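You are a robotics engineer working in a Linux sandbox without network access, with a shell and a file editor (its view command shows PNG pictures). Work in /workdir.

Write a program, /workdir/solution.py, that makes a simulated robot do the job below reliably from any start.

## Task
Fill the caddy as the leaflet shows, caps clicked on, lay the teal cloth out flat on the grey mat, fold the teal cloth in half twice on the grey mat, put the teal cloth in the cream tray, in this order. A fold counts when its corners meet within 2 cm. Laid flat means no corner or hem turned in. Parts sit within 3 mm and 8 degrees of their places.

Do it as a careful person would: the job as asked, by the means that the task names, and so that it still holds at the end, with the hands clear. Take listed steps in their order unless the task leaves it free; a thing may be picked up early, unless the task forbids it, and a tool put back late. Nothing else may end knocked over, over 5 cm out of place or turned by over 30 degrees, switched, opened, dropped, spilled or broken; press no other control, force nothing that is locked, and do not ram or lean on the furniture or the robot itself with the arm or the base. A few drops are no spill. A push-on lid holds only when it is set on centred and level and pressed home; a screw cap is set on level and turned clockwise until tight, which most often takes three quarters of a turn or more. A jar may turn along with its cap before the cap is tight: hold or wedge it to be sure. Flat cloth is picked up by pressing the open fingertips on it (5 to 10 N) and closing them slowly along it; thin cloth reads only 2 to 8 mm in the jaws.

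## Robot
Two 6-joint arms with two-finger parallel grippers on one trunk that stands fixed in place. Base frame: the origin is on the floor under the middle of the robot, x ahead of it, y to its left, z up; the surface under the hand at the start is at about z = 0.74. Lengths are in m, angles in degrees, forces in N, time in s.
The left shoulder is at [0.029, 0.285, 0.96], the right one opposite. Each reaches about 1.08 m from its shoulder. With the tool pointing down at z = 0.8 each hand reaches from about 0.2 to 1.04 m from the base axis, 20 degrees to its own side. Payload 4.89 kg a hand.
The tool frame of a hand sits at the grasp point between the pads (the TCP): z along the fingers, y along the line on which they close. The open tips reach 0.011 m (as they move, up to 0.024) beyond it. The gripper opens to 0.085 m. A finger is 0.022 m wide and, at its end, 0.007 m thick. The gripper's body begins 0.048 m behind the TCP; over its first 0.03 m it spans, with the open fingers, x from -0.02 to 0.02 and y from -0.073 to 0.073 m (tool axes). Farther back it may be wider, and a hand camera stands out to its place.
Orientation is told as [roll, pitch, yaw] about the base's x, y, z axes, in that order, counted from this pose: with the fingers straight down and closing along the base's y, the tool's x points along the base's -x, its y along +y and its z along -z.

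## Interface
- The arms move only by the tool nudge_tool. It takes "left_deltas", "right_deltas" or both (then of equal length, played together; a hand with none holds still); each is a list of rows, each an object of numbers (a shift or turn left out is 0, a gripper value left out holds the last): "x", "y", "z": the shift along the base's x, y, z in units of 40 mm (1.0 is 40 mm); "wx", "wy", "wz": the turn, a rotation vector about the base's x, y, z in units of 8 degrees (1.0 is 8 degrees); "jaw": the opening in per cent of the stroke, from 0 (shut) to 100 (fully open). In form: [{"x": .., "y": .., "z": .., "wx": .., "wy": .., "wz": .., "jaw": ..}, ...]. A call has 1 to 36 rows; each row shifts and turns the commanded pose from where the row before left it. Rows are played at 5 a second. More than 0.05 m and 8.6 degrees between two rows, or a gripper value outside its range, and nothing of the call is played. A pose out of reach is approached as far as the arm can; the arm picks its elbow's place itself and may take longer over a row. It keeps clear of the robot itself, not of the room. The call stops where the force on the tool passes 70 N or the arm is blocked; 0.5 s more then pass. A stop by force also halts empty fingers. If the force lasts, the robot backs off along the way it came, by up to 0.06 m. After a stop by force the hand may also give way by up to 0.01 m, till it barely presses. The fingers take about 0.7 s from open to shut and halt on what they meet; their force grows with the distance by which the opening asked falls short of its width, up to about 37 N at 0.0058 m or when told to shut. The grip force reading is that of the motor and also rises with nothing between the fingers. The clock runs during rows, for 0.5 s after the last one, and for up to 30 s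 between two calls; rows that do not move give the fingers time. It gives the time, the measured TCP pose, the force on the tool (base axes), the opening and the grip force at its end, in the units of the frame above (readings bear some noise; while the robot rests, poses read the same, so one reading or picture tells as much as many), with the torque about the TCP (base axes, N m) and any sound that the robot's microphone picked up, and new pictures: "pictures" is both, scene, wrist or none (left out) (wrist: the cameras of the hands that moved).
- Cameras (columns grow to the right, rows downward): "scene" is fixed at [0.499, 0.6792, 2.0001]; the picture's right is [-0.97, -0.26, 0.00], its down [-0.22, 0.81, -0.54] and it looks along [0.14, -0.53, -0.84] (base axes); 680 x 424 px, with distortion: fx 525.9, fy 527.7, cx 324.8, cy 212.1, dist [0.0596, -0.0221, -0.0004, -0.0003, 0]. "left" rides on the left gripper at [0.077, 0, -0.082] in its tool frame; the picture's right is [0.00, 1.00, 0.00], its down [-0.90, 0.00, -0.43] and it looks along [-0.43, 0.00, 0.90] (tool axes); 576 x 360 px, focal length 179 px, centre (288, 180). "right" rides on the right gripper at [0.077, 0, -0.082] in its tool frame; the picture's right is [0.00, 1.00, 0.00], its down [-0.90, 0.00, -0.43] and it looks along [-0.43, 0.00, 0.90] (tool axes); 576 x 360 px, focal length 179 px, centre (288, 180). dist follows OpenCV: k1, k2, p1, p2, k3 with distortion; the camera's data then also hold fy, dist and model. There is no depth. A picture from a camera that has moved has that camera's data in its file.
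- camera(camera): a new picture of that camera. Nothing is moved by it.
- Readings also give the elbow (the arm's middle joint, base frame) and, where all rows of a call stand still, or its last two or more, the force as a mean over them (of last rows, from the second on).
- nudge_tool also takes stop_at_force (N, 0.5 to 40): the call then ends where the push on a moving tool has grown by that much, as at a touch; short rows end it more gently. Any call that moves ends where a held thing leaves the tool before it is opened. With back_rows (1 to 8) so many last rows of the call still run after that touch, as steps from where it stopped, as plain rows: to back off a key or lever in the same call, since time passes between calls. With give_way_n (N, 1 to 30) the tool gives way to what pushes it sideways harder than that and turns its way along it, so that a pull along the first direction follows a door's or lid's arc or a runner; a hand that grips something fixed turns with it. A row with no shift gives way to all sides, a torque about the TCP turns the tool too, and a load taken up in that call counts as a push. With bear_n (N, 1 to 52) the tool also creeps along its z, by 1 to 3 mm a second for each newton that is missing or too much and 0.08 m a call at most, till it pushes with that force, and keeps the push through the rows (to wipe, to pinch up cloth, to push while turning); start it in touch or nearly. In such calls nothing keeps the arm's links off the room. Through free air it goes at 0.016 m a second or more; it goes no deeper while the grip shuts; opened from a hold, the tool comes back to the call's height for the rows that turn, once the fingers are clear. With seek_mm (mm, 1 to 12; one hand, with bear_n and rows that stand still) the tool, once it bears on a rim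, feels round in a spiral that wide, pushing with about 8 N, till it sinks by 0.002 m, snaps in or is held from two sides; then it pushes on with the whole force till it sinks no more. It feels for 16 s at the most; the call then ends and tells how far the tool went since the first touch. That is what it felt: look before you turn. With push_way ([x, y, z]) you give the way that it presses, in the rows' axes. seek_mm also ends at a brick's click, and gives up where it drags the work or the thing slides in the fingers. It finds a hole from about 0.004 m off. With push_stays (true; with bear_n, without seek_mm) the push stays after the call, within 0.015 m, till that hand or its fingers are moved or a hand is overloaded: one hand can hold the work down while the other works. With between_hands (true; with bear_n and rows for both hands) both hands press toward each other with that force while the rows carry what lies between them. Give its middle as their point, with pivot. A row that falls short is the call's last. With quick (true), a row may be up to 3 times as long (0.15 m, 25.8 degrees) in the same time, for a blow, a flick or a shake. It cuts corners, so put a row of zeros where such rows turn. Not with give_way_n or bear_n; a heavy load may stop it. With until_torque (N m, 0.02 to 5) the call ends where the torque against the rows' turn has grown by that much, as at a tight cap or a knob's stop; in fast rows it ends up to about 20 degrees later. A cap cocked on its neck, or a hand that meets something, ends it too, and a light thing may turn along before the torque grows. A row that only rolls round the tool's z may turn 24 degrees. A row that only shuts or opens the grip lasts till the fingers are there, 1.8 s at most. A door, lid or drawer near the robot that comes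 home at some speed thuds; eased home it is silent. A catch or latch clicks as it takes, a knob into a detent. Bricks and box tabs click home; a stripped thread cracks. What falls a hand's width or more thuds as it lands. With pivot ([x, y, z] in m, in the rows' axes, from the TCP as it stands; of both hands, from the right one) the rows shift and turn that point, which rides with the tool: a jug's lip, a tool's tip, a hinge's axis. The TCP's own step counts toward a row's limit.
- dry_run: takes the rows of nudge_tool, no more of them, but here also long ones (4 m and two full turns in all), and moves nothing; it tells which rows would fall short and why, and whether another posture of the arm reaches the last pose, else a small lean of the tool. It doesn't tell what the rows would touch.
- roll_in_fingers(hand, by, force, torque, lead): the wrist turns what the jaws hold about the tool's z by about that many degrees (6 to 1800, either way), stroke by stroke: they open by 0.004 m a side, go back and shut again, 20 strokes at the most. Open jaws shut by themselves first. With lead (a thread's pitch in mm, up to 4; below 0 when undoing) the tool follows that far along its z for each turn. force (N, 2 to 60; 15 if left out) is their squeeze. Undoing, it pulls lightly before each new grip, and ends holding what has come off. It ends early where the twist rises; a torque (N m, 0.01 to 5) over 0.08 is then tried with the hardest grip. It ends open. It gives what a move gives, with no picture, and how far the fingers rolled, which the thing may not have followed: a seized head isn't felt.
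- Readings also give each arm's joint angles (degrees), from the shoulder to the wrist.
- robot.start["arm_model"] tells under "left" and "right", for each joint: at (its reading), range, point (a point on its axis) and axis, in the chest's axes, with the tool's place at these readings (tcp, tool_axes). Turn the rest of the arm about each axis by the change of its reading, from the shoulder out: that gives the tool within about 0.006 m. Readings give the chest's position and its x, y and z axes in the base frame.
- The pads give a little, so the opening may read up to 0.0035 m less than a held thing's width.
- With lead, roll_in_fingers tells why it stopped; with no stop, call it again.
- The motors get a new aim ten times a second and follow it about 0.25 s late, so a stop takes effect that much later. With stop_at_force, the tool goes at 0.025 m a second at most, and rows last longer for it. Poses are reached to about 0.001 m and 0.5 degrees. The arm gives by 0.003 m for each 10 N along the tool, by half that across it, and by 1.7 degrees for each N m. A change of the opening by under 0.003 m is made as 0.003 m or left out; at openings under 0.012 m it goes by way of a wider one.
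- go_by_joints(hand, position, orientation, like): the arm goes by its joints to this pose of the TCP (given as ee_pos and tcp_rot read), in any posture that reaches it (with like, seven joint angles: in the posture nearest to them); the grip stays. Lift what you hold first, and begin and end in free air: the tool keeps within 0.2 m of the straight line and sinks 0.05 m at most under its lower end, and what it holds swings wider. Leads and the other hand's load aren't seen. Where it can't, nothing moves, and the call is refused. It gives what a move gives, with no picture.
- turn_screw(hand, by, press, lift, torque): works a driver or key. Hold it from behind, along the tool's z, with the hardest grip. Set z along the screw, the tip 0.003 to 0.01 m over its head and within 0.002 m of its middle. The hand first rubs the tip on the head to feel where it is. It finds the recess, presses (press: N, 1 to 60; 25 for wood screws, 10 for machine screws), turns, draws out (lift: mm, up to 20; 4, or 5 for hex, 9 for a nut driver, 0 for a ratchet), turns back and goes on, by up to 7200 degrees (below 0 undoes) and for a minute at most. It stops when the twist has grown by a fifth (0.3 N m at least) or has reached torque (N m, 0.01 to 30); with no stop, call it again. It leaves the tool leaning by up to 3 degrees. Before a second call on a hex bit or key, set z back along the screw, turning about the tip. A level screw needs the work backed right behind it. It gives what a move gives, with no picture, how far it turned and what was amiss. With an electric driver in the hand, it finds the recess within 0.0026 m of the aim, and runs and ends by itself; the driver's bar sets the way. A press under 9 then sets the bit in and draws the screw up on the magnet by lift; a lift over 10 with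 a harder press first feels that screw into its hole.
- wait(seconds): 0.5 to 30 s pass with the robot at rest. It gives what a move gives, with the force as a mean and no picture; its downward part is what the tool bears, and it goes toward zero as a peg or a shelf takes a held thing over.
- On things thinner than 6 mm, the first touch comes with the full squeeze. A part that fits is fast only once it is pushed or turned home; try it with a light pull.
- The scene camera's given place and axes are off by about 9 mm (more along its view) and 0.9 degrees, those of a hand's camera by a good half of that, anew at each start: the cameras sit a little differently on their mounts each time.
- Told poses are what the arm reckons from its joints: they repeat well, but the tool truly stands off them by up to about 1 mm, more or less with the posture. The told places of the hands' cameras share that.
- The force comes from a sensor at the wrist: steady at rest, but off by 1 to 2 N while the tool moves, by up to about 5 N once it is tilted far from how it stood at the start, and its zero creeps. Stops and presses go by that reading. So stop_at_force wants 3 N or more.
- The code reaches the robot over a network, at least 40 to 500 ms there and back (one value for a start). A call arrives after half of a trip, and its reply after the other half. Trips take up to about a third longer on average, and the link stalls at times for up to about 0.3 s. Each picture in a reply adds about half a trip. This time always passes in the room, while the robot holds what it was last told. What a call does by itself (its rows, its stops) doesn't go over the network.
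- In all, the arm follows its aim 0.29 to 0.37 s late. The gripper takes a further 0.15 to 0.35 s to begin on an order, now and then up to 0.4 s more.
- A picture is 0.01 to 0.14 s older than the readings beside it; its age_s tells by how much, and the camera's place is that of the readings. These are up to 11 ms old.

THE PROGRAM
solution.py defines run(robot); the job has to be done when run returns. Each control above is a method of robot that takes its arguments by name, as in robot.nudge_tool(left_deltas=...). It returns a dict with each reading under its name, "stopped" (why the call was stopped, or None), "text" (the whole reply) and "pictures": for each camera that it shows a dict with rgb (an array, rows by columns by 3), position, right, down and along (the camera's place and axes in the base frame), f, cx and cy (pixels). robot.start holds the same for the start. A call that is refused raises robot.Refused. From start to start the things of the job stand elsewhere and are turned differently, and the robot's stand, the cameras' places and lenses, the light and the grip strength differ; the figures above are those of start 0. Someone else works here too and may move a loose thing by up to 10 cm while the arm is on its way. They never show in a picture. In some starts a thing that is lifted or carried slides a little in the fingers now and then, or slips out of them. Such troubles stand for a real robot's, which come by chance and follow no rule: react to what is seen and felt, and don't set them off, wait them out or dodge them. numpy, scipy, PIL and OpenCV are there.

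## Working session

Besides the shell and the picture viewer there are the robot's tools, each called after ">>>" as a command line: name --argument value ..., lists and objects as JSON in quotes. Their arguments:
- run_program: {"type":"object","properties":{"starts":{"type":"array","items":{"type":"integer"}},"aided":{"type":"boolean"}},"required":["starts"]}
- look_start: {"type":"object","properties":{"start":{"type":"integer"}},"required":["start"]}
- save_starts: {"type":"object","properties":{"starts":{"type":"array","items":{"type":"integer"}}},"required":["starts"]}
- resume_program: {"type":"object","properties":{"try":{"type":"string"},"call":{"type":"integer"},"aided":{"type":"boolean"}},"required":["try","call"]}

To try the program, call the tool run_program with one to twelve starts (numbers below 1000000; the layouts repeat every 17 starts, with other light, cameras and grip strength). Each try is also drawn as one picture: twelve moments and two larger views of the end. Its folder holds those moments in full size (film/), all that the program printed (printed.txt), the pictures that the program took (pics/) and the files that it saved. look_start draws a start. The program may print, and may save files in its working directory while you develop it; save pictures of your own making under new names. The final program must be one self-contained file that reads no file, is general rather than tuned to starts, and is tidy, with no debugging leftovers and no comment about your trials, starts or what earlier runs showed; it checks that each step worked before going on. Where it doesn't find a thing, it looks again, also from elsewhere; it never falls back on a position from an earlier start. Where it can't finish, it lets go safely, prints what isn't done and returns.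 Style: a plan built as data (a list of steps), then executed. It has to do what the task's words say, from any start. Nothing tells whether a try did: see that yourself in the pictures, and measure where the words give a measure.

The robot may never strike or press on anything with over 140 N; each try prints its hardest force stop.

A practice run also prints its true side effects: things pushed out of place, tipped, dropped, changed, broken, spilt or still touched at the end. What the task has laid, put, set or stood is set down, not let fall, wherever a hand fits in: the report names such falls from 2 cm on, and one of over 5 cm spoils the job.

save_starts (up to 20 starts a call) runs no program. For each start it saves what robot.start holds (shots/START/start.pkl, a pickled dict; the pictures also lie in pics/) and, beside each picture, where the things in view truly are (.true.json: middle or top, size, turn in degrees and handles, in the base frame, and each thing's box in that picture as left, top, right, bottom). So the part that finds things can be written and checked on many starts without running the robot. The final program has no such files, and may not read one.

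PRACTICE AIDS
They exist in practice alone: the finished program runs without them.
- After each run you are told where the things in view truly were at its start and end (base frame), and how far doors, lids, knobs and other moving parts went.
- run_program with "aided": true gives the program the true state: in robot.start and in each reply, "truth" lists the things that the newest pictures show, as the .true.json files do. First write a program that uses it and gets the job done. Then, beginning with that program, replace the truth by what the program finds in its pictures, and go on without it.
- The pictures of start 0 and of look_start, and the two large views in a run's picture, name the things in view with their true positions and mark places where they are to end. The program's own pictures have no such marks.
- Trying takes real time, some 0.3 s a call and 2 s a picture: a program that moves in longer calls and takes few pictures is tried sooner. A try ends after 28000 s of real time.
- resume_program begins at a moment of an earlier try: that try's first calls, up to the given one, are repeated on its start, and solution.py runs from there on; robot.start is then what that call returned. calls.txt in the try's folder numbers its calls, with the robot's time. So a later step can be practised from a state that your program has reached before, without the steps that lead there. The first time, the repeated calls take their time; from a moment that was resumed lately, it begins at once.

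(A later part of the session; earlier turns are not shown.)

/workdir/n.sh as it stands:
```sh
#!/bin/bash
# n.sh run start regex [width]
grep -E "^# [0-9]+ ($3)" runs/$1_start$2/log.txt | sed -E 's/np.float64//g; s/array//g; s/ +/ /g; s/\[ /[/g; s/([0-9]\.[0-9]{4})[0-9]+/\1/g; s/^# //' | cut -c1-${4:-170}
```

```bash
cd /workdir; cat dev/j_fold.py dev/k_tray.py dev/l_plan.py
```

```text
# ---------------------------------------------------------------- folding the cloth

SPLAY = 30
TURN = 72
OPENER = "left"
RUN_UP = 0.19
BARED, BARED_END = 0.0075, 0.0028
SPRING_BACK = np.array([0.0025, 0.001])
INSIDE_HEM, INSIDE_FOLD = 0.0105, 0.003
TWO_LAYERS = 0.0026
MOST_CORNER_GAP = 0.0175


def facing(angle, splayed=None, tilt=0.0):
    """Tool axes for two hands that hold a fold between them: cameras outward, fingers closing across the fold.

    A splayed hand leans outward, to make room for the other one."""
    left = heading(angle + 90)
    return {hand: turn(at(left, 0) * -tilt) @ down(angle - 90 * SIDE[hand], -SIDE[hand] * SPLAY * (hand == splayed) * left)
            for hand in HANDS}


def fold_grips(place, spots, splayed=None):
    """Brings both hands over the line between two spots, and gives their grips there."""
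    angle = bearing(spots["left"] - spots["right"]) - 90
    place.fly(LOW_TRAVEL_Z, **abreast(place, sum(spots.values()) / 2, angle, 0.26, 0.11, facing(angle, splayed)))
    return {hand: (spots[hand], axes) for hand, axes in facing(angle, splayed).items()}


def hang_doubled(place, spots, goal, angle, splayed=None):
    """Lifts the cloth that is pinched at two spots, and takes it to over the goal, facing this way."""
    middle, width = sum(spots.values()) / 2, dist(*spots.values())
    first = bearing(spots["left"] - spots["right"]) - 90
    carry(place, *(abreast(place, middle + share * (goal - middle), first + share * (angle - first), width, height,
                           facing(first + share * (angle - first), splayed))
                   for share, height in ((0.0, 0.165), (0.5, 0.16), (1.0, 0.16))), step=0.02, still=1)


def lay_doubled(place, width, end, angle, trailing, splayed=None):
    """Lays down what hangs doubled, with its fold at the end given: ahead of that if trailing is 1, behind it if -1."""
    low, tilt = (0.013, 15) if splayed else (0.008, 30)
    way_down = ((RUN_UP, 0.14, 0), (0.125, 0.105, 0), (0.035, 0.03, tilt - 10), (0.02, low, tilt), (0.0, low, tilt))
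    stations = [abreast(place, end + trailing * away * heading(angle), angle, width, height,
                        facing(angle, splayed, trailing * lean)) for away, height, lean in way_down]
    sweep(place, stations[:3], step=0.015)
    sweep(place, stations[3:], step=0.008, still=1)
    release(place, *HANDS, gap=0.026)


def bared_widths(views, outline, first, last, out, most):
    """How wide the lower layer shows at the start, the middle and the end of the edge that lies this way from a line
    inside the outline. The upper layer's hem is the nearly straight line that casts the most shade."""
    steps, along = np.arange(0.0, most, 0.0005), np.linspace(0, 1, int(dist(first, last) / 0.002))
    edges = np.array([outline.edge(first + share * (last - first), out) for share in along])
    edges = ndimage.gaussian_filter1d(edges, 1.5, axis=0, mode="nearest")
    contrast, weights = 0.0, 1e-9
    for view in views:
        inner, outer = (view.project(lifted(edges[:, None] - (steps[:, None] + s) * out, CLOTH_Z)) for s in (0.001, -0.001))
        weight = view.sees(inner) / np.linalg.norm(lifted(edges, CLOTH_Z) - view.origin, axis=1)[:, None] ** 4
        contrast = contrast + weight * np.log((view.sample(inner)[..., 1] + 1) / (view.sample(outer)[..., 1] + 1))
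        weights = weights + weight
    contrast = ndimage.uniform_filter1d(contrast / weights, 3, axis=0)
    shade = np.clip(contrast - np.where(steps < 0.0035, 0.05, 0.02), 0, 0.12) - 0.3 * steps + 0.008 * (steps == 0)
    start, end, sag = (values.ravel() for values in np.meshgrid(steps, steps, np.linspace(-0.004, 0.004, 5)))
    lines = np.outer(start, 1 - along) + np.outer(end, along) + np.outer(sag, 4 * along * (1 - along))
    cells = np.clip(np.round(lines / 0.0005).astype(int), 0, len(steps) - 1)
    best = np.argmax(shade[np.arange(len(along)), cells].mean(1) - 0.6 * np.abs(start - end) - 1.5 * np.abs(sag))
    return lines[best, [0, len(along) // 2, -1]]


def look_along(place, xy, angle):
    """Views of both hands from close by, in which a line through this point, across the way they face, is not hidden."""
    poses = abreast(place, xy, angle, 0.23, 0.085, facing(angle))
    place.fly(0.84, 2, **{hand: pose._replace(gap=STROKE) for hand, pose in poses.items()})
    views = [place.rig.look(hand) for hand in HANDS]
    outline = see_cloth(views, around(xy))
    if outline is None or outline.depth(xy)[0] < 0:
        raise Lost("the cloth isn't where it was laid")
    return views, outline


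def middle_of_edge(outline, quad, way):
    return quad.centre + way * np.mean([(outline.edge(quad.point(0, v), way) - quad.centre) @ way
                                        for v in np.linspace(-0.15, 0.15, 7)])


class Strip:
    """The cloth folded once, its open edge ahead, and how far its lower layer shows there and at the two ends."""

    def __init__(self, place, centre, angle):
        views, outline = look_along(place, centre + 0.05 * heading(angle), angle)
        self.quad = quad = Quad(outline, angle)
        if not -0.008 < quad.length - CLOTH_SIDE / 2 < 0.02 or abs(quad.width - CLOTH_SIDE) > 0.03:
            raise Lost("the first fold is askew")
        out, left = heading(quad.yaw), heading(quad.yaw + 90)

        first, middle, last = bared_widths(views, outline, quad.point(0.3, 0.9), quad.point(0.3, -0.9), out, 0.04)
        self.seam, self.askew = min(middle, middle / 2 + (first + last) / 4), first - last
        self.ends = {hand: bared_widths(views, outline, quad.point(0.8, 0.6 * SIDE[hand]), quad.point(0.0, 0.6 * SIDE[hand]),
                                        SIDE[hand] * left, 0.025)[:2] @ [0.7, 0.3] for hand in HANDS}
        self.hem = middle_of_edge(outline, quad, out)
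        self.fold = middle_of_edge(outline, quad, -out)  #DEV
        note('strip', quad.sides, round(quad.yaw, 1), 'bared', np.array([first, middle, last]) * 1000, 'ends', np.array([*self.ends.values()]) * 1000)  #DEV
        show('bare', outline, [self.hem, self.fold], place.spot(-.02, 0), 0.2); errors(quad.yaw)  #DEV

    def slides(self):
        """How each hand is to slide the upper layer, ahead and left, for an even seam to show, and a little of the left
        end: the second fold takes up more of the upper layer's right half."""
        middle = (self.seam if self.seam > 0.0015 else -0.001) - BARED
        askew = np.clip(0.38 * self.askew, -0.01, 0.01)
        left = (self.ends["left"] - self.ends["right"]) / (1 + (min(self.ends.values()) > 0.002)) - BARED_END
        return {hand: np.array([middle + SIDE[hand] * askew, left]) for hand in HANDS}


def slide_layer(place, angle, spots, slides):
    """Presses on the upper layer and slides it, ahead and left, by a little more than it springs back."""
    rig, axes = place.rig, facing(angle)
    lean = tips_over(place, "right", spots["right"], 0.0, axes["right"]).axes @ axes["right"].T
    press_on(place, {hand: (xy, lean @ axes[hand]) for hand, xy in spots.items()}, 0.06, 7)
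    rig.move(0.003, 2, dict(bear_n=7, push_way=DOWNWARD),
             **{hand: Pose(rig.position(hand) + at(frame(angle) @ (slide + np.clip(slide, -SPRING_BACK, SPRING_BACK)), 0))
                for hand, slide in slides.items()})
    rise(place, spots, 0.03)


def fold_spot(place, ahead=-0.018):
    """Where a fold is laid: on a far mat, toward the left hand, which has to reach round it."""
    return place.spot(ahead, np.clip(place.mat.centre[0] - 0.83, 0.0, 0.05))


def fold_once(place):
    flat = Quad(overview(place), place.mat.yaw)
    spots = {hand: flat.point(0.03, SIDE[hand] * (1 - 0.04 / flat.width)) for hand in HANDS}
    angle = place.mat.yaw + TURN
    end = fold_spot(place) - CLOTH_SIDE / 4 * heading(angle)
    pinch_both(place, fold_grips(place, spots), 0.04)
    hang_doubled(place, spots, end + RUN_UP * heading(angle), angle)
    lay_doubled(place, dist(*spots.values()), end, angle, 1)


def line_up_layers(place):
    """Slides the upper layer square on the lower one. A seam of that stays bare, since a pinch takes only the layers
    that the finger tips lie on."""
    strip = Strip(place, fold_spot(place), place.mat.yaw + TURN)
    for count in range(7):
        slides, quad = strip.slides(), strip.quad
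        lenience = 0.0005 * max(count - 1, 0)
        if -0.001 < strip.seam - BARED < 0.0015 + lenience and np.abs([*slides.values()]).max() < 0.003 + 2 * lenience:
            return strip
        note('slides', slides)  #DEV
        spots = {hand: quad.point(0.2, 0) + SIDE[hand] * 0.1 * heading(quad.yaw + 90) for hand in HANDS}
        slide_layer(place, quad.yaw, spots, slides)
        strip = Strip(place, quad.centre, quad.yaw)
    raise Lost("the layers don't slide on each other")


def pinch_strip(place):
    """Pinches the strip's middle at its fold and at its open edge. Gives the two spots, once both layers are held."""
    rig, gap = place.rig, 0.046
    for farther_out in (0.0, 0.002):
        strip = line_up_layers(place)
        quad, out = strip.quad, heading(strip.quad.yaw)
        fold = middle_of_edge(look_along(place, quad.centre - 0.05 * out, quad.yaw)[1], quad, -out)
        note('foldedge', round(1000 * (fold - strip.fold) @ out, 1), round(1000 * dist(fold, strip.hem), 1))  #DEV
        spots = {OPENER: strip.hem - (INSIDE_HEM - farther_out) * out, OTHER[OPENER]: fold + INSIDE_FOLD * out}
        if len(pinch(place, fold_grips(place, spots, OPENER), gap)) == 2 and rig.gap(OPENER) > TWO_LAYERS:
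            return spots
        note('UNPINCH')  #DEV
        unpinch(place, gap)
    raise Lost("the two layers can't be pinched up together")


def fold_again(place):
    spots, angle = pinch_strip(place), place.mat.yaw
    end = fold_spot(place, np.clip(0.87 - place.mat.centre[0], 0.0, 0.04))
    hang_doubled(place, spots, end - RUN_UP * heading(angle), angle, OPENER)
    lay_doubled(place, dist(*spots.values()), end, angle, -1, OPENER)
    check_corners(place, folded_twice(place)[1])


def folded_twice(place):
    """The outline and the edges of the cloth, if it lies there as a square of half its side."""
    outline = overview(place)
    quad = Quad(outline, place.mat.yaw)
    note('quad', quad.sides, round(quad.ragged, 4), quad.lacks, round(quad.skew, 1), round(quad.yaw), quad.centre - place.mat.centre)  #DEV
    show('fold2', outline, quad.corners, None, 0.12); errors(place.mat.yaw)  #DEV
    if np.abs(quad.sides - CLOTH_SIDE / 2).max() > 0.025:
        raise Lost("the second fold is askew")
    return outline, quad


def corner_gap(view, corner, inward):
    """How far from the outermost corner the top layer begins: at the innermost edge of shade."""
    outline = see_cloth([view], around(corner, 0.06))
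    if outline is None:
        return np.inf
    tip, steps = outline.end(-heading(inward), 0.002).xy, np.arange(0.003, 0.04, 0.0005)
    rays = np.array([heading(inward + angle) for angle in range(-30, 31, 5)])[:, None]
    inner, outer = (view.sample(view.project(lifted(tip + rays * (steps[:, None] + s), CLOTH_Z)))[..., 1] + 1
                    for s in (0.0012, -0.0012))
    contrast = ndimage.uniform_filter1d(np.log(inner / outer), 3, axis=0)
    corner_gap.all = np.max(steps * (contrast > 0.09), 1)  #DEV
    return np.percentile(np.max(steps * (contrast > 0.09), 1), 25)


def check_corners(place, quad):
    """Looks at the four free corners, from a little outside: one that stands up then seems to lie farther back."""
    corner = quad.point(-1, 1)
    inward = bearing(quad.centre - corner)
    place.fly(**{OTHER[OPENER]: aside(place, OTHER[OPENER])})
    view = place.look_from(OPENER, place.hover(OPENER, corner, 0.83, inward / 2), LOW_TRAVEL_Z)
    rise(place, [OPENER], 0.08, ROW_SHIFT)
    note('GAP', round(1000 * corner_gap(view, corner, inward), 1), np.round(1000 * corner_gap.all).astype(int), corner, round(inward)); closeup_of(view, corner)  #DEV
    if corner_gap(view, corner, inward) > MOST_CORNER_GAP:
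        place.free_corner = corner
        raise Untidy("the corners of the folded cloth don't meet well")


# ---------------------------------------------------------------- putting the cloth in the tray

TOW_LENGTH, TOW_ASKEW, TOW_REACH = 0.09, 30, 0.99
BEARER = "left"


def find_tray(place):
    """Notes where the tray stands, from two views or more, and gives these."""
    views, grid = [], place.grid(0.003)
    for ahead, left, z in ((0.06, 0.3, 0.98), (0.02, 0.45, 1.0), (-0.1, 0.36, 1.05), (0.0, 0.1, 1.05)):
        views.append(place.look_from(BEARER, place.hover(BEARER, place.spot(ahead, left), z)))
        cream = overhead(views, grid, "cream", TRAY_RIM_Z - 0.004)
        centre, yaw, contrast = square_search(grid, cream, TRAY_SIDE + 0.014, 0.012)
        if contrast > 0.47 and len(views) > 1:
            place.tray = Square(centre, yaw)
            note('tray', place.tray, round(contrast, 2), SPY.truth.get('cream tray', {}).get('centre'))  #DEV
            return views
    raise Failed("the cream tray is not to be seen")


def towing(start, first, end, last, shoulder):
    """Points along a smooth way by which a cloth is drawn by the left part of its edge, and how it faces at each."""
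    t = np.linspace(0, 1, 200)[:, None]
    line = ((1 - t) ** 3 * start + 3 * (1 - t) ** 2 * t * (start + 0.16 * heading(first + TOW_ASKEW))
            + 3 * (1 - t) * t ** 2 * (end - 0.2 * heading(last + TOW_ASKEW + 15)) + t ** 3 * end)
    line = shoulder + (line - shoulder) * np.minimum(1, TOW_REACH / np.linalg.norm(line - shoulder, axis=1))[:, None]
    tail, angles = start - TOW_LENGTH * heading(first + TOW_ASKEW), [first]
    for xy in line:
        angles.append(angles[-1] + wrap(bearing(xy - tail) - TOW_ASKEW - angles[-1]))
        tail = xy - TOW_LENGTH * heading(angles[-1] + TOW_ASKEW)
    return list(zip(line, angles[1:]))[4::5]


def put_in_tray(place):
    """Takes the folded cloth by its last fold, where all four layers end, and draws it over the tray's rim, so that it
    never hangs open."""
    find_tray(place)
    rig, tray = place.rig, place.tray

    def inside(ahead, left):
        return tray.centre + frame(tray.yaw) @ [ahead, left]

    axes = rig.leaning(BEARER, [at(inside(-0.015, left), MAT_Z + 0.08) for left in (-0.18, -0.08)], down(tray.yaw), True)

    def tool(angle):
        return turn((angle - 90 - tray.yaw) * UP) @ axes

    for more in (0.0, 0.005, 0.01):
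        outline, quad = folded_twice(place)
        out = heading(quad.yaw)
        edge = outline.edge(quad.point(0, 0.65), out)
        place.fly(**{OTHER[BEARER]: aside(place, OTHER[BEARER])})
        level = tips_over(place, BEARER, edge + 0.015 * out, 0.0, tool(quad.yaw)).axes
        if scoop(place, BEARER, edge, out, level, 0.024 + more):
            break
    else:
        raise Lost("the folded cloth can't be taken")
    stations, shoulder = [], rig.models[BEARER].points[0, :2]
    for xy, angle in towing(tips_of(rig, BEARER)[:2], quad.yaw, inside(-0.04, 0.067), tray.yaw + 90, shoulder):
        left = (xy - tray.centre) @ heading(tray.yaw + 90)
        height = np.interp(left, [-0.2, -0.14, -0.05, 0.06], [0.035, 0.06, 0.055, 0.014])
        stations.append({BEARER: tips_over(place, BEARER, xy, height, tool(angle))})
    for first in range(0, len(stations), 10):
        sweep(place, stations[first:first + 10], still=1)
    release(place, BEARER, gap=0.028)


def check_tray(place):
    """Makes sure that the cloth lies within the tray, and is still folded."""
    find_tray(place)
    outline = look_at_cloth(place, BEARER, place.tray.centre - [0.06, 0], 0.97)
    quad = Quad(outline, place.tray.yaw + 90)
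    note('intray', quad.sides, round(quad.ragged, 4), round(off_tray(place, outline.points).max(), 4), 'at', (quad.centre - place.tray.centre) @ frame(place.tray.yaw), round(quad.yaw - place.tray.yaw - 90))  #DEV
    show('tray', outline, [], None, .14); errors(place.tray.yaw + 90)  #DEV
    if off_tray(place, outline.points).max() > 0.01:
        raise Untidy("the cloth doesn't lie within the tray")
    if np.abs(quad.sides - CLOTH_SIDE / 2).max() > 0.03:
        raise Untidy("the cloth has come unfolded")
    check_corners(place, quad)


# ---------------------------------------------------------------- the plan

Step = namedtuple("Step", "name action arguments", defaults=((),))

SPREAD = Step("lay the cloth out flat on the mat", lay_flat)
PLAN = [
    Step("find the mat and the table", get_bearings),
    Step("find the caddy", measure_caddy),
    *(Step(f"put the {thing.name} in the caddy", set_in_socket, (thing,)) for thing in BOTTLES.values()),
    *(Step(f"click the {colour} cap on", put_cap_on, (colour,)) for colour in CAPS),
    *(Step(f"put the {thing.name} in the caddy", set_in_socket, (thing,)) for thing in TOOLS),
    Step("check the caddy", check_caddy),
    SPREAD,
    Step("fold the cloth in half", fold_once),
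    Step("fold the cloth in half again", fold_again),
    Step("put the cloth in the tray", put_in_tray),
    Step("check the cloth in the tray", check_tray),
    Step("check that the caddy is still filled", check_caddy),
]
TIME_TO_REDO = 400


def execute(place, todo):
    """Works the steps off the list. Where the cloth goes wrong, it is spread out anew while there is time."""
    while todo:
        step = todo[0]
        try:
            step.action(place, *step.arguments)
            note('DONE', step.action.__name__, place.rig.reply['time'])  #DEV
            del todo[0]
        except Lost as trouble:
            note('END', repr(trouble))  #DEV
            if place.rig.reply["time"] < PATIENCE - TIME_TO_REDO:
                print(f"Starting the cloth over: {trouble}.")
                todo[:] = PLAN[PLAN.index(SPREAD):]
                let_cloth_go(place)
            elif isinstance(trouble, Untidy):
                print(f"Not done well: {trouble}.")
                del todo[0]
            else:
                raise Failed(trouble)


def withdraw(place):
    """Sets down whatever the hands still hold, and takes them clear."""
    if place.table is None:
        return
    hold = place.hold
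    if hold and hold.firm():
        place.fly(**{WORKER: hold.pose(hold.origin, hold.floor + CARRY_HEIGHT, hold.yaw)})
        stand_down(place, hold)
        let_go(place, hold.thing)
    let_cloth_go(place)
    place.fly(**{hand: place.parked(hand) for hand in HANDS})


def run(robot):
    place, todo = Workplace(robot), list(PLAN)
    try:
        execute(place, todo)
    except (Failed, robot.Refused) as trouble:
        print(f"Stopped: {trouble}. Not done: {'; '.join(step.name for step in todo)}.")
    finally:
        withdraw(place)
```

```bash
cd /workdir; for s in 21 29 32; do echo "== $s"; ./n.sh 072 $s 'STATE|pick|fell|tip_up|spot|grasp|set |SLIP|SNAG|sits|FINAL' 120 | sed -n 3,30p; done; ./n.sh 072 26 'grasp|set |sits|SNAG' 100 | head -20; ls runs/072_start33/ runs/072_start33/pics | head -40
```

```text
== 21
38 STATE screen spray bottle (109, ([0.824, -0.41 , 0.77 ]))
64 pick screen spray bottle 0.0 [0.8208 -0.3983 0.76 ] 0.58 [-3.2 11.7]
64 fell? screen spray bottle 0.58 0.82 0.92
64 spot 0.011 [0.8227 -0.1243] -75
64 tip_up screen spray bottle False 105.0 [0.8174 -0.3878 0.777 ]
67 grasp -0.2 0.0328
69 set 15.1
74 pick screen spray bottle 0.0 [0.823 -0.1196 0.742 ] 0.52 [-3. 12.4]
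74 fell? screen spray bottle 0.52 0.92 0.88
74 spot 0.014 [0.8227 -0.1243] -75
74 tip_up screen spray bottle True 105.0 [0.8257 -0.1343 0.759 ]
77 grasp 0.9 0.0328
79 set -1.0
84 pick screen spray bottle 0.0 [0.8209 -0.1241 0.742 ] 0.59 [-1.1 -0.1]
84 fell? screen spray bottle 0.59 0.72 0.99
84 spot 0.014 [0.8227 -0.1243] -75
84 tip_up screen spray bottle True 90.0 [0.8257 -0.1433 0.759 ]
88 grasp 14.8 0.0389
93 pick screen spray bottle 0.0 [0.8233 -0.1288 0.742 ] 0.49 [0.3 -4.8]
93 fell? screen spray bottle 0.49 0.74 0.9
93 spot 0.014 [0.8228 -0.1043] -75
93 tip_up screen spray bottle True 90.0 [0.8177 -0.1003 0.759 ]
96 grasp -0.0 0.0216
101 pick screen spray bottle 0.0 [0.8203 -0.1149 0.742 ] 0.34 [3.3 16.1]
101 fell? screen spray bottle 0.34 0.67 1.01
101 spot 0.013 [0.8027 -0.1243] -75
101 tip_up screen spray bottle False 30.0 [0.8017 -0.1473 0.759 ]
104 grasp 0.9 0.0216
== 29
38 STATE lens brush (73, ([0.843, -0.26 , 0.765]))
64 pick lens brush -37.5 [0.8167 -0.2376 0.76 ] 0.39 [-26.3 22.4]
64 fell? lens brush 0.39 0.89 1.06
64 spot 0.012 [0.8331 -0.0737] 105
64 tip_up lens brush False 300.0 [0.8443 -0.2581 0.771 ]
67 grasp -0.9 0.0215
73 pick lens brush -52.5 [0.8427 -0.2698 0.76 ] 0.0 [-36.3 -210.8]
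73 fell? lens brush 0.0 0.65 1.21
73 spot 0.011 [0.8531 -0.0737] -75
73 tip_up lens brush False 52.5 [0.8473 -0.2931 0.771 ]
76 grasp -1.1 0.0101
81 pick lens brush 30.0 [0.8426 -0.3048 0.76 ] 0.38 [-36.4 -245.8]
81 fell? lens brush 0.38 0.61 0.9
91 pick lens brush 0.0 [0.8819 -0.0588 0.74 ] 0.72 [2.9 0.2]
91 fell? lens brush 0.72 0.88 0.9
91 spot 0.013 [0.8331 -0.0737] 105
91 tip_up lens brush False 352.5 [0.8819 -0.0588 0.751 ]
94 grasp 1.0 0.0211
96 set -2.6
101 pick lens brush 0.0 [0.8453 -0.0717 0.742 ] 0.55 [11.3 5.3]
101 fell? lens brush 0.55 0.9 1.1
101 spot 0.014 [0.8331 -0.0737] 105
101 tip_up lens brush True 285.0 [0.8341 -0.0757 0.753 ]
104 grasp -0.1 0.0211
106 set -0.8
111 pick lens brush 0.0 [0.8328 -0.0744 0.742 ] 0.62 [0.8 -0.4]
111 fell? lens brush 0.62 0.45 0.99
129 sits lens brush [-3.0684 4.0261] 0.46 ([0.747, -0.388, 0.751], 90, 0.737)
== 32
38 STATE lens polish bottle (0, ([0.742, -0.241, 0.777]))
64 pick lens polish bottle 0.0 [0.7402 -0.2419 0.76 ] 0.87 [-1.8 -0.9]
64 fell? lens polish bottle 0.87 0.4 1.14
78 pick lens polish bottle 0.0 [0.7403 -0.2423 0.76 ] 0.88 [-0.7 -1.3]
78 fell? lens polish bottle 0.88 0.38 1.13
107 pick lens polish bottle 0.0 [0.7394 -0.2427 0.76 ] 0.86 [-1.6 -1.7]
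107 fell? lens polish bottle 0.86 0.38 1.21
121 pick lens polish bottle 0.0 [0.7403 -0.2422 0.76 ] 0.88 [-0.7 -1.2]
121 fell? lens polish bottle 0.88 0.37 1.18
135 pick lens polish bottle 0.0 [0.741 -0.2414 0.76 ] 0.89 [-1. -0.4]
135 fell? lens polish bottle 0.89 0.38 1.05
164 pick lens polish bottle 0.0 [0.7401 -0.242 0.76 ] 0.87 [-1.9 -1. ]
164 fell? lens polish bottle 0.87 0.38 1.14
178 pick lens polish bottle 0.0 [0.7414 -0.2423 0.76 ] 0.89 [-0.6 -1.3]
178 fell? lens polish bottle 0.89 0.39 1.11
64 grasp -1.1 0.0507
72 grasp -0.7 0.0492
80 grasp -0.7 0.0492
88 grasp -0.6 0.0492
96 grasp -1.0 0.0492
104 grasp -0.7 0.0503
112 grasp -0.9 0.0492
120 grasp -0.3 0.0503
128 grasp -0.3 0.05
136 grasp -0.8 0.0492
144 grasp -0.3 0.0507
152 grasp 0.3 0.0507
160 grasp -1.1 0.0492
168 grasp -0.7 0.0507
runs/072_start33/:
calls.txt
film
film.png
log.pkl
log.txt
pics
printed.txt
solution.py

runs/072_start33/pics:
000_left.json
000_left.png
000_right.json
000_right.png
000_scene.json
000_scene.png
002_left.json
002_left.png
003_right.json
003_right.png
006_left.json
006_left.png
007_right.json
007_right.png
009_left.json
009_left.png
010_right.json
010_right.png
013_left.json
013_left.png
014_right.json
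014_right.png
016_left.json
016_left.png
017_right.json
017_right.png
020_right.json
020_right.png
022_right.json
```

```bash
cd /workdir; cat dev/d_parts.py
```

```text
# ---------------------------------------------------------------- finding the caddy and its parts

# A part is round. Its bands run from the top down, in mm: (colour, upper height, radius, lower height, radius).
# grip is the height at which the finger tips take it, socket the colour of its place in the caddy,
# and match how well its drawing must fit there to tell it from the empty place.
Part = namedtuple("Part", "name socket match radius height grip bands")


def part(name, socket, match, grip, *bands):
    return Part(name, socket, match, max(max(b[2], b[4]) for b in bands) / 1000, bands[0][1] / 1000, grip / 1000, bands)


def bottle(name, colour, radius, height):
    return part(name, colour, 0.68, height - 38, ("pale", height, 7, height - 13, 7),
                (colour, height - 13, radius - 3, height - 15.5, radius), (colour, height - 15.5, radius, 36, radius),
                ("pale", 36, radius, 15, radius), (colour, 15, radius, 0, radius))


def cap(colour, radius):
    return part(colour + " cap", colour, 0.82, 4, (colour, 20, radius, 0, radius))


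BOTTLES = {"green": bottle("lens polish bottle", "green", 13, 65), "red": bottle("alcohol bottle", "red", 15, 73),
           "blue": bottle("screen spray bottle", "blue", 17, 83)}
CAPS = {"green": cap("green", 11), "red": cap("red", 13), "blue": cap("blue", 15)}
TOOLS = [
    part("putty pot", "pale", 0.77, 22, ("pale", 42, 16, 35, 16), ("pale", 35, 16, 32, 19), ("pale", 32, 19, 0, 19)),
    part("air blower", "orange", 0.85, 23, (None, 82, 2, 54, 4), ("orange", 54, 11, 40, 21), ("orange", 40, 21, 0, 21)),
    part("swab tube", "yellow", 0.55, 28, ("pale", 54, 11.5, 47, 11.5), ("yellow", 47, 11.5, 44, 14),
         ("yellow", 44, 14, 37, 14), ("pale", 37, 14, 16, 14), ("yellow", 16, 14, 0, 14)),
    part("lens brush", "purple", 0.72, 24, (None, 69, 8, 62, 10), (None, 62, 10, 41, 8), ("purple", 41, 9.5, 38.5, 11),
         ("purple", 38.5, 11, 0, 11))]
PARTS = [*BOTTLES.values(), *CAPS.values(), *TOOLS]

# Sockets by colour: the place in the caddy's own axes and the radius of the coloured rim.
SOCKETS = {"pale": (-0.028, -0.079, 0.0225), "purple": (-0.028, -0.027, 0.0145), "orange": (-0.028, 0.027, 0.0245),
           "yellow": (-0.028, 0.081, 0.0175), "green": (0.028, -0.06, 0.0165), "red": (0.028, 0.0, 0.0185),
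           "blue": (0.028, 0.06, 0.0205)}
CADDY_HALF = np.array([0.058, 0.108])
RIM_Z, SOCKET_FLOOR_Z = TABLE_Z + 0.02, TABLE_Z + 0.0045
# How well a part's drawing must fit in views from afar, and in a close one.
SHOWS, STANDS = 0.45, 0.62


class Caddy(namedtuple("Caddy", "centre yaw")):
    def socket(self, colour):
        x, y, _ = SOCKETS[colour]
        return self.centre + x * heading(self.yaw) + y * heading(self.yaw + 90)

    def covers(self, xy, margin=0.0):
        local = (xy - self.centre) @ frame(self.yaw)
        return np.all(np.abs(local) < CADDY_HALF + margin, -1)


def overhead(views, grid, colour, z, favour=0):
    """A colour's likeness on the level z, averaged over the views that see each cell; favour is that of near ones."""
    total, count = 0.0, 0.0
    for view in views:
        pixels = grid.pixels(view, z)
        weight = view.sees(pixels) / np.linalg.norm(lifted(grid.xy, z) - view.origin, axis=-1) ** favour
        total, count = total + view.sample(pixels, view.colour(colour)) * weight, count + weight
    return (total / np.maximum(count, 1e-9)).astype(np.float32)


def ring_mean(image, grid, inner, outer):
    reach = int(outer / grid.cell) + 1
    radius = np.hypot(*np.mgrid[-reach:reach + 1, -reach:reach + 1]) * grid.cell
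    kernel = ((radius >= inner) & (radius <= outer)).astype(np.float32)
    return cv2.filter2D(image, -1, kernel / kernel.sum(), borderType=cv2.BORDER_CONSTANT)


def find_table(views, mat):
    """The outline of the table top: the rectangle around the wood that joins the mat."""
    grid = Grid(mat.centre - [0.6, 1.0], mat.centre + [0.6, 1.0], 0.005)
    wood = cv2.morphologyEx((overhead(views, grid, "wood", TABLE_Z) > 0.5).astype(np.uint8), cv2.MORPH_OPEN, disc(2))
    labels, _ = ndimage.label(wood | (np.abs(grid.xy - mat.centre).max(-1) < MAT_SIDE / 2 + 0.02))
    top = (labels == labels[tuple(grid.index(mat.centre).astype(int))]) & (wood > 0)
    local = (grid.xy[top] - mat.centre) @ frame(mat.yaw)
    return Table(mat, *np.percentile(local, [0.2, 99.8], axis=0))


class Table(namedtuple("Table", "mat low high")):
    def covers(self, xy, margin=0.0):
        local = (xy - self.mat.centre) @ frame(self.mat.yaw)
        return np.all((local > self.low - margin) & (local < self.high + margin), -1)


def find_caddy(views, grid):
    """The caddy, roughly: where the rims of all colours stand in their pattern."""
    rims = {}
    for colour, (_, _, radius) in SOCKETS.items():
        image = overhead(views, grid, colour, RIM_Z)
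        rims[colour] = (ring_mean(image, grid, radius - 0.003, radius + 0.002)
                        - ring_mean(image, grid, radius + 0.004, radius + 0.008))
    found = []
    for yaw in np.arange(-180, 180, 3.0):
        origin = Caddy(np.zeros(2), yaw)
        score = sum(ndimage.shift(rim, -np.round(origin.socket(colour) / grid.cell), order=0)
                    for colour, rim in rims.items()) / len(rims)
        found.append((score.max(), yaw, grid.best(score)))
    score, yaw, centre = max(found, key=lambda f: f[0])
    find_caddy.score = score  #DEV
    return Caddy(centre, yaw) if score > 0.13 else None


def fit_caddy(view, caddy):
    """The caddy's exact place from the rims in a close view; None if they aren't about where they were."""
    angles = np.arange(0, 360, 7.5)
    spokes = np.column_stack([np.cos(np.radians(angles)), np.sin(np.radians(angles))])
    bright = view.rgb.max(2)
    values = np.r_[caddy.centre, caddy.yaw]
    for reach, tolerance in ((0.007, 0.0015), (0.003, 0.0005), (0.0025, 0.0003)):
        now, steps, marks = Caddy(values[:2], values[2]), np.linspace(-reach, reach, 29), {}
        for colour, (_, _, radius) in SOCKETS.items():
            def pixels(offset):
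                points = now.socket(colour) + spokes[:, None] * (radius + steps + offset)[:, None]
                return view.project(lifted(points, RIM_Z))
            middle = pixels(0)
            ridge = view.sample(middle, bright) - np.maximum(*(view.sample(pixels(o), bright) for o in (-0.003, 0.003)))
            ridge = ridge * (view.sample(middle, view.colour(colour)) > 0.3) * view.sees(middle)
            weight = np.clip(ridge - 0.5 * ridge.max(1, keepdims=True), 0, None) + 1e-9
            points = now.socket(colour) + spokes * (radius + weight @ steps / weight.sum(1))[:, None]
            marks[colour] = points[ridge.max(1) > 15]

        def misfit(v):
            return np.concatenate([np.linalg.norm(points - Caddy(v[:2], v[2]).socket(colour), axis=1) - SOCKETS[colour][2]
                                   for colour, points in marks.items()])

        if sum(map(len, marks.values())) < 40:
            return None
        fit = least_squares(misfit, values, loss="cauchy", f_scale=tolerance, x_scale=[0.001, 0.001, 1])
        values = fit.x
    fit_caddy.fit = fit; fit_caddy.marks = marks  #DEV
    return Caddy(values[:2], values[2]) if np.sum(np.abs(fit.fun) < 0.0007) >= 45 else None


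def draw_part(view, thing, foot):
    """How the part would look standing there: the picture's window, its colours in it, and the rim around it."""
    box = np.array(np.meshgrid([-1, 1], [-1, 1], [0, 1])).reshape(3, -1).T
    corners = view.project(foot + box * [thing.radius + 0.007, thing.radius + 0.007, thing.height])
    low, high = np.floor(corners.min(0)).astype(int), np.ceil(corners.max(0)).astype(int)
    if np.any(high - low > 260):
        return None
    fine = (np.stack(np.meshgrid(np.arange(2 * (high[0] - low[0])), np.arange(2 * (high[1] - low[1]))), -1) - 0.5) / 2
    rays = view.rays(low + fine)
    slope = (rays[..., :2] / np.minimum(rays[..., 2:], -1e-3)).astype(np.float32)
    free, nearest, layers = np.ones(fine.shape[:2], bool), np.inf, {}
    for colour, top, top_radius, bottom, bottom_radius in thing.bands:
        gap = np.inf
        for share in np.linspace(0, 1, int(top - bottom) // 2 + 2):
            z = foot[2] + (top + share * (bottom - top)) / 1000
            offset = slope * np.float32(z - view.origin[2]) + (view.origin[:2] - foot[:2]).astype(np.float32)
            gap = np.minimum(gap, np.hypot(offset[..., 0], offset[..., 1])
                             - np.float32(top_radius + share * (bottom_radius - top_radius)) / 1000)
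        if colour:
            layers[colour] = layers.get(colour, False) | (free & (gap < 0))
        free, nearest = free & (gap >= 0), np.minimum(nearest, gap)

    def shrink(mask):
        return cv2.resize(mask.astype(np.float32), tuple(high - low), interpolation=cv2.INTER_AREA)

    return low, {colour: shrink(mask) for colour, mask in layers.items()}, shrink(nearest < 0.005)


def match_part(view, thing, foot, reach):
    """Shifts the part's drawing by up to reach pixels to where it fits best: the new foot and the fit, 0 to 1."""
    drawn = draw_part(view, thing, foot)
    if drawn is None:
        return foot, None
    low, layers, near = drawn
    window = np.stack(np.meshgrid(np.arange(-reach, near.shape[1] + reach), np.arange(-reach, near.shape[0] + reach)), -1)
    seen = view.sample(window + low, view.clear)
    body = sum(layers.values())
    if body.sum() < 12 or cv2.matchTemplate(seen, body, cv2.TM_CCORR)[reach, reach] < 0.6 * body.sum():
        return foot, None
    score, weights = 0.0, 0.0
    for colour, layer in layers.items():
        image = view.sample(window + low, view.colour(colour)) * seen
        region = near if colour != "pale" or len(layers) == 1 else body
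        weight = np.sqrt(layer.sum()) * (0.7 if colour == "pale" else 1.0)
        both = cv2.matchTemplate(image, layer, cv2.TM_CCORR)
        either = cv2.matchTemplate(image, region, cv2.TM_CCORR) + cv2.matchTemplate(seen, layer, cv2.TM_CCORR)
        score, weights = score + weight * 2 * both / (either + 1), weights + weight
    score = score / weights
    if list(layers) == ["pale"]:
        outline = cv2.morphologyEx(body, cv2.MORPH_GRADIENT, disc(1))
        edges = view.sample(window + low, view.colour("edge"))
        score = score * (0.3 + 0.7 * cv2.matchTemplate(edges, outline, cv2.TM_CCORR) / outline.sum())
    row, column = np.unravel_index(np.argmax(score), score.shape)
    shift = np.array([column, row], float) - reach
    for axis, line, k in ((0, score[row], column), (1, score[:, column], row)):
        if 0 < k < 2 * reach:
            shift[axis] += 0.5 * (line[k - 1] - line[k + 1]) / min(line[k - 1] - 2 * line[k] + line[k + 1], -1e-9)
    level = foot + 0.7 * thing.height * UP
    return at(view.on_plane(view.project(level) + shift, level[2]), foot[2]), float(score.max())


def fit_part(view, thing, foot, reach=8):
    for pixels in (reach, 2, 1):
        foot, quality = match_part(view, thing, foot, pixels)
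        if quality is None:
            return foot, 0.0
    return foot, quality


def find_part(views, grid, thing, allowed, floor):
    """The foot, among the allowed cells, that looks most like that of the part standing there, and how much so."""
    coloured = [band for band in thing.bands if band[0]]
    score = 0.0
    for colour in dict.fromkeys(band[0] for band in coloured):
        _, top, _, _, radius = next(band for band in coloured if band[0] == colour)
        image = overhead(views, grid, colour, floor + top / 1000)
        score = score + (ring_mean(image, grid, 0, radius / 1000)
                         - 0.7 * ring_mean(image, grid, radius / 1000 + 0.004, radius / 1000 + 0.01))
    score, found = score * allowed, [(None, 0.0)]
    for _ in range(4):
        xy = grid.best(score)
        score[np.linalg.norm(grid.xy - xy, axis=-1) < 0.015] = 0
        fits = [fit for fit in (match_part(view, thing, at(xy, floor), 3) for view in views) if fit[1] is not None]
        if fits:
            found.append((np.median([foot for foot, _ in fits], 0), sum(quality for _, quality in fits) / (len(fits) + 0.15)))
    return max(found, key=lambda f: f[1])


# A part on its side has its top pointing the way of angle; one on its head has no angle. middle is a radius high.
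Fallen = namedtuple("Fallen", "middle angle")


def find_fallen(views, grid, thing, allowed, floor):
    """The place, among the allowed cells, that looks most like the part lying on its side, and how much so."""
    reach = int((thing.height / 2 + thing.radius) / grid.cell)
    offsets = np.stack(np.mgrid[-reach:reach + 1, -reach:reach + 1], -1) * grid.cell
    images = {colour: overhead(views, grid, colour or "dark", floor + thing.radius, 6) for colour, *_ in thing.bands}

    def total(colour, mask):
        return cv2.filter2D(images[colour], -1, mask.astype(np.float32), borderType=cv2.BORDER_CONSTANT)

    found = []
    for angle in np.arange(0, 360, 7.5):
        along, beside = np.moveaxis(1000 * (offsets @ frame(angle) + [thing.height / 2, 0.0]), -1, 0)
        layers = dict.fromkeys(images, False)
        for colour, top, upper, bottom, lower in thing.bands:
            radius = np.interp(along, [bottom, top], [lower, upper], left=0, right=0)
            layers[colour] |= np.abs(beside) < radius
        body = np.any([*layers.values()], 0)
        near = cv2.dilate(body.astype(np.uint8), disc(0.005 / grid.cell))
        fits = [2 * total(colour, layer) / (total(colour, near if colour == thing.socket else body) + layer.sum())
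                for colour, layer in layers.items()]
        score = np.average(fits, 0, [np.sqrt(layer.sum()) for layer in layers.values()]) * allowed
        found.append((Fallen(at(grid.best(score), floor + thing.radius), angle), float(score.max())))
    return max(found, key=lambda f: f[1])


def how_fallen(view, thing, foot, standing):
    """How the part lies in a close view in which it looks this much like standing; None if it doesn't lie there.

    The outline of a squat part says little, but its top is evenly lit, its side is not, and a cap's inside is dark."""
    fallen, lying = find_fallen([view], around(foot[:2], 0.07), thing, 1.0, foot[2])
    squat = thing.height < 2.4 * thing.radius

    def light(share, angles):
        points = foot[:2] + share * thing.bands[0][2] / 1000 * np.array([heading(angle) for angle in angles])
        return view.sample(view.project(lifted(points, foot[2] + thing.height))).max(-1).mean() + 1

    bulge = light(0.2, range(0, 360, 30)) / light(0.75, range(0, 360, 15))
    note('fell?', thing.name, round(standing, 2), round(lying, 2), round(bulge, 2))  #DEV
    if squat and bulge < 0.6 and standing > STANDS:
        return Fallen(foot + thing.radius * UP, None)
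    if lying < max(STANDS, standing - 0.11) or squat and bulge < 1.045:
        return None
    if abs(thing.height - 2 * thing.radius) < 0.005:
        return fallen._replace(angle=max((fallen.angle, fallen.angle + 90), key=lambda a: light(0.75, (a, a + 180))))
    return fallen
```

View /workdir/runs/072_start21/film.png

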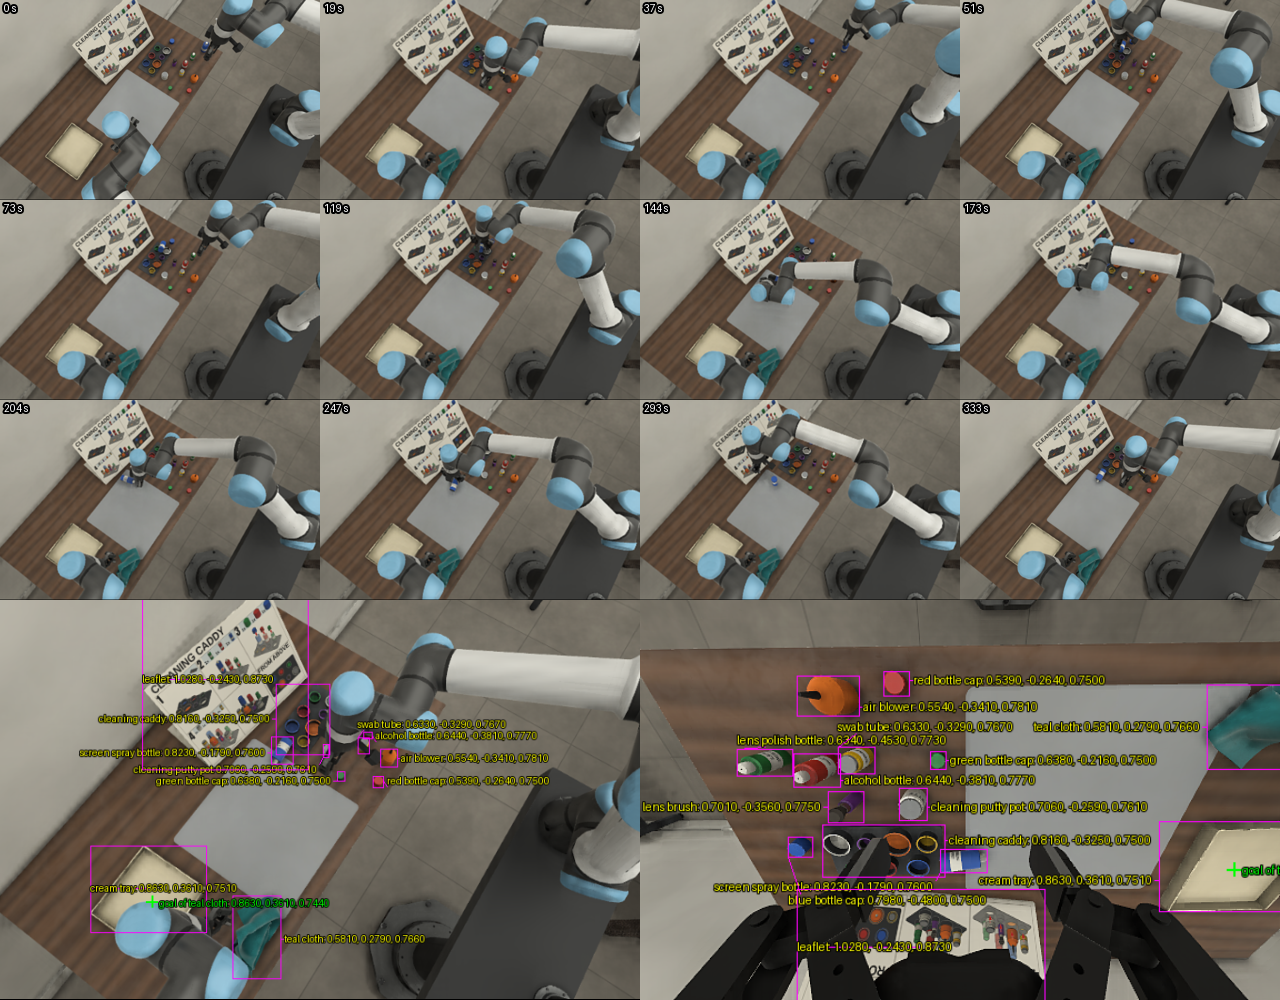

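```bash
cd /workdir; sed -n 28,36p runs/072_start33/calls.txt | cut -c1-330; grep -n "" runs/072_start33/log.txt | grep -v survey | sed -n 40,52p | cut -c1-250; ./n.sh 072 29 '[a-zA-Z]' 200 | grep -v survey | sed -n '/^111/,/^129/p'; ./n.sh 072 32 '[a-zA-Z]' 200 | grep -v survey | sed -n '/^64/,/^107/p'; cat sheet.py | head -30
```

```text
28 36.5 s nudge_tool
29 36.7 s camera
30 39.6 s nudge_tool
31 40.7 s nudge_tool
32 42.3 s nudge_tool
33 43.9 s nudge_tool
34 44.0 s camera
35 47.4 s nudge_tool
36 48.9 s nudge_tool
54:38  camer _run_code<_run_module_as_main scene 
55:# 38 STATE swab tube (90, array([ 0.583, -0.501,  0.754]))
56:39 53.5 nudge fly<capped  R [0.3938, -0.185, 0.9601] [0.0, -0.2, -0.1] F[-0.6, -0.4, 0.6] g0.0848 0.0 
58:41 55.6 nudge fly<capped  R [0.3928, -0.3543, 0.9599] [0.1, 0.0, -0.1] F[-0.2, 0.0, 0.0] g0.0848 0.0 
60:43 57.8 nudge fly<capped  R [0.3937, -0.515, 0.9598] [0.1, 0.2, 0.0] F[-0.6, 0.3, 0.1] g0.0848 0.0 
62:45 60.0 nudge fly<capped  R [0.5239, -0.4044, 0.9701] [0.1, 0.3, 0.0] F[-1.2, -0.3, -0.4] g0.0848 0.0 
76:47 67.7 nudge fly<capped  R [0.6433, -0.5524, 0.8848] [-0.2, -0.1, -44.8] F[-0.7, -0.2, -0.7] g0.0445 0.0 
77:48  camer look_from<look_down_on right 
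78:# 48 pick swab tube -45.0 [ 0.5881 -0.4984  0.74  ] 0.6 [5.1 2.6]
79:# 48 fell? swab tube 0.6 0.89 0.97
80:# 48 spot 0.015 [ 0.4933 -0.5248] -90
81:# 48 tip_up swab tube False 30.0 [ 0.5856 -0.4988  0.754 ]
82:49 71.4 nudge fly<capped  R [0.5819, -0.5007, 0.8847] [0.1, 0.0, 29.9] F[-0.7, -0.6, -0.2] g0.0445 0.1 
111 pick lens brush 0.0 [0.8328 -0.0744 0.742 ] 0.62 [0.8 -0.4]
111 fell? lens brush 0.62 0.45 0.99
113 hover [-0.3091 -0.0416 0. ] 0.66
118 sag [0. 0. 0. 0. 0. 0. 0. 0. 0. 0. 0. 0. 0. 0.] (([-9.7, -0.2, 6.6]), 8)
118 way 27 [25 25 25 25 25 45 45 25 25 25 25 25 45 45]
121 sag [0. 0. 0. 0. 0. 0. 0. 0. 0.06 0.1 0.14 0.18 0.22 0.25] (([-9.2, 0.2, 5.9]), 46)
121 over [0.1137 -0.2402] 133
124 seat [-0.2076 -0.3649 -5.6876]
129 sits lens brush [-3.0684 4.0261] 0.46 ([0.747, -0.388, 0.751], 90, 0.737)
64 pick lens polish bottle 0.0 [0.7402 -0.2419 0.76 ] 0.87 [-1.8 -0.9]
64 fell? lens polish bottle 0.87 0.4 1.14
66 hover [-4.4699 0.387 0. ] 0.8
71 sag [0.54 0.62 0.71 0.79 0.85 0.87 0.87 0.89 0.86 0.8 0.74 0.67 0.6 0.53] (([-1.2, 0.2, 32.8]), 1)
78 pick lens polish bottle 0.0 [0.7403 -0.2423 0.76 ] 0.88 [-0.7 -1.3]
78 fell? lens polish bottle 0.88 0.38 1.13
80 hover [-5.2578 0.3537 0. ] 0.79
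107 pick lens polish bottle 0.0 [0.7394 -0.2427 0.76 ] 0.86 [-1.6 -1.7]
import sys,glob,logs
import cv2,numpy as np
# sheet.py RUN pattern cols size [starts] : one row (or more) per start
n=int(sys.argv[1]); pat=sys.argv[2]; cols=int(sys.argv[3]); sz=int(sys.argv[4]); only=sys.argv[5:]
ims=[]; flow=pat.endswith('+'); pat=pat.rstrip('+')
for d in logs.runs(n):
    s=d.split('start')[-1]
    if only and s not in only: continue
    fs=sorted(f for p in pat.split(',') for f in glob.glob(d+'/[0-9][0-9][0-9][0-9]_'+p+'.png'))
    for f in fs:
        im=cv2.imread(f); k=sz/max(im.shape[:2]); im=cv2.resize(im,None,fx=k,fy=k,interpolation=cv2.INTER_AREA); t=np.zeros((sz,sz,3),np.uint8); t[:im.shape[0],:im.shape[1]]=im[:sz,:sz]
        cv2.putText(t,s+' '+f.split('/')[-1][:-4].lstrip('0'),(2,11),0,.4,(0,255,255)); ims.append(t)
    while len(ims)%cols and not flow: ims.append(np.zeros((sz,sz,3),np.uint8))
while len(ims)%cols: ims.append(np.zeros((sz,sz,3),np.uint8))
cv2.imwrite('v/a.png',np.vstack([np.hstack(ims[i:i+cols]) for i in range(0,len(ims),cols)]))
```

```bash
cd /workdir; python3 -c "
import cv2,numpy as np
fs=['runs/072_start21/pics/074_right.png','runs/072_start21/pics/084_right.png','runs/072_start21/pics/093_right.png','runs/072_start29/pics/111_right.png','runs/072_start29/pics/118_right.png','runs/072_start29/pics/121_right.png']
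ims=[cv2.resize(cv2.imread(f)[20:300,130:446],None,fx=1.4,fy=1.4) for f in fs]
cv2.imwrite('v/a.png',np.vstack([np.hstack(ims[:3]),np.hstack(ims[3:])]))
"; grep -n "" runs/072_start29/log.txt | grep -v survey | grep -E ":(11[2-9]|12[0-4]) " | cut -c1-200
```

```text
201:112 231.9 nudge pick_up<set_in_socket  R [0.8265, -0.0628, 0.8845] [-6.7, 50.9, 91.6] F[-1.1, 0.2, 0.1] g0.0378 0.0 right hand out of reach, approached as far as the arm can: row 1 (row 1: joint 3
202:113  camer pick_up<set_in_socket right 
204:114 238.1 nudge lower<pick_up  R [0.8341, -0.0758, 0.788] [-6.4, 51.0, 91.6] F[-0.6, 0.6, 0.9] g0.0378 0.1 
205:115 239.5 nudge pick_up<set_in_socket  R [0.8328, -0.0756, 0.7885] [-11.7, 45.4, 78.6] F[-0.5, 0.3, 0.2] g0.0378 0.0 right hand out of reach, approached as far as the arm can: row 2 (row 2: joint 
206:116 241.0 nudge set_gap<pick_up  R [0.8325, -0.0761, 0.7882] [-11.6, 45.5, 78.6] F[-0.45, 0.59, 0.62] g0.0215 37.8 
207:117 242.9 nudge pick_up<set_in_socket  R [0.832, -0.0748, 0.8144] [-12.3, 45.6, 78.2] F[-0.9, 0.3, -0.3] g0.0215 37.7 
208:118  camer pick_up<set_in_socket right 
211:119 252.0 nudge bear<bring_over  R [0.7619, -0.304, 0.7962] [0.2, 0.1, 13.6] F[-0.5, -0.3, -0.5] g0.0215 36.9 
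212:120 254.5 nudge bear<bring_over  R [0.8038, -0.3063, 0.8159] [0.5, 0.0, 0.0] F[-0.4, -0.6, -0.2] g0.0215 37.4 
213:121  camer bring_over<set_in_socket right 
216:122 257.0 nudge bring_over<set_in_socket  R [0.8034, -0.307, 0.8454] [-0.4, 0.2, 0.0] F[-0.6, -0.5, -0.7] g0.0215 37.3 
217:123 258.4 nudge bring_over<set_in_socket  R [0.8038, -0.3069, 0.8411] [0.1, 0.0, 0.0] F[-0.4, -0.6, -0.4] g0.0215 37.0 
218:124 260.7 nudge lower<feel_in  R [0.803, -0.3074, 0.8139] [0.1, 0.0, 0.0] F[-0.3, -0.7, 0.2] g0.0215 37.7 [ WARN:0@0.016] global loadsave.cpp:275 findDecoder imread_('runs/072_start21/pics/084_right.png'): can't open/read file: check file path/integrity
Traceback (most recent call last):
  File "<string>", line 4, in <module>
    ims=[cv2.resize(cv2.imread(f)[20:300,130:446],None,fx=1.4,fy=1.4) for f in fs]
                    ~~~~~~~~~~~~~^^^^^^^^^^^^^^^^
TypeError: 'NoneType' object is not subscriptable
```

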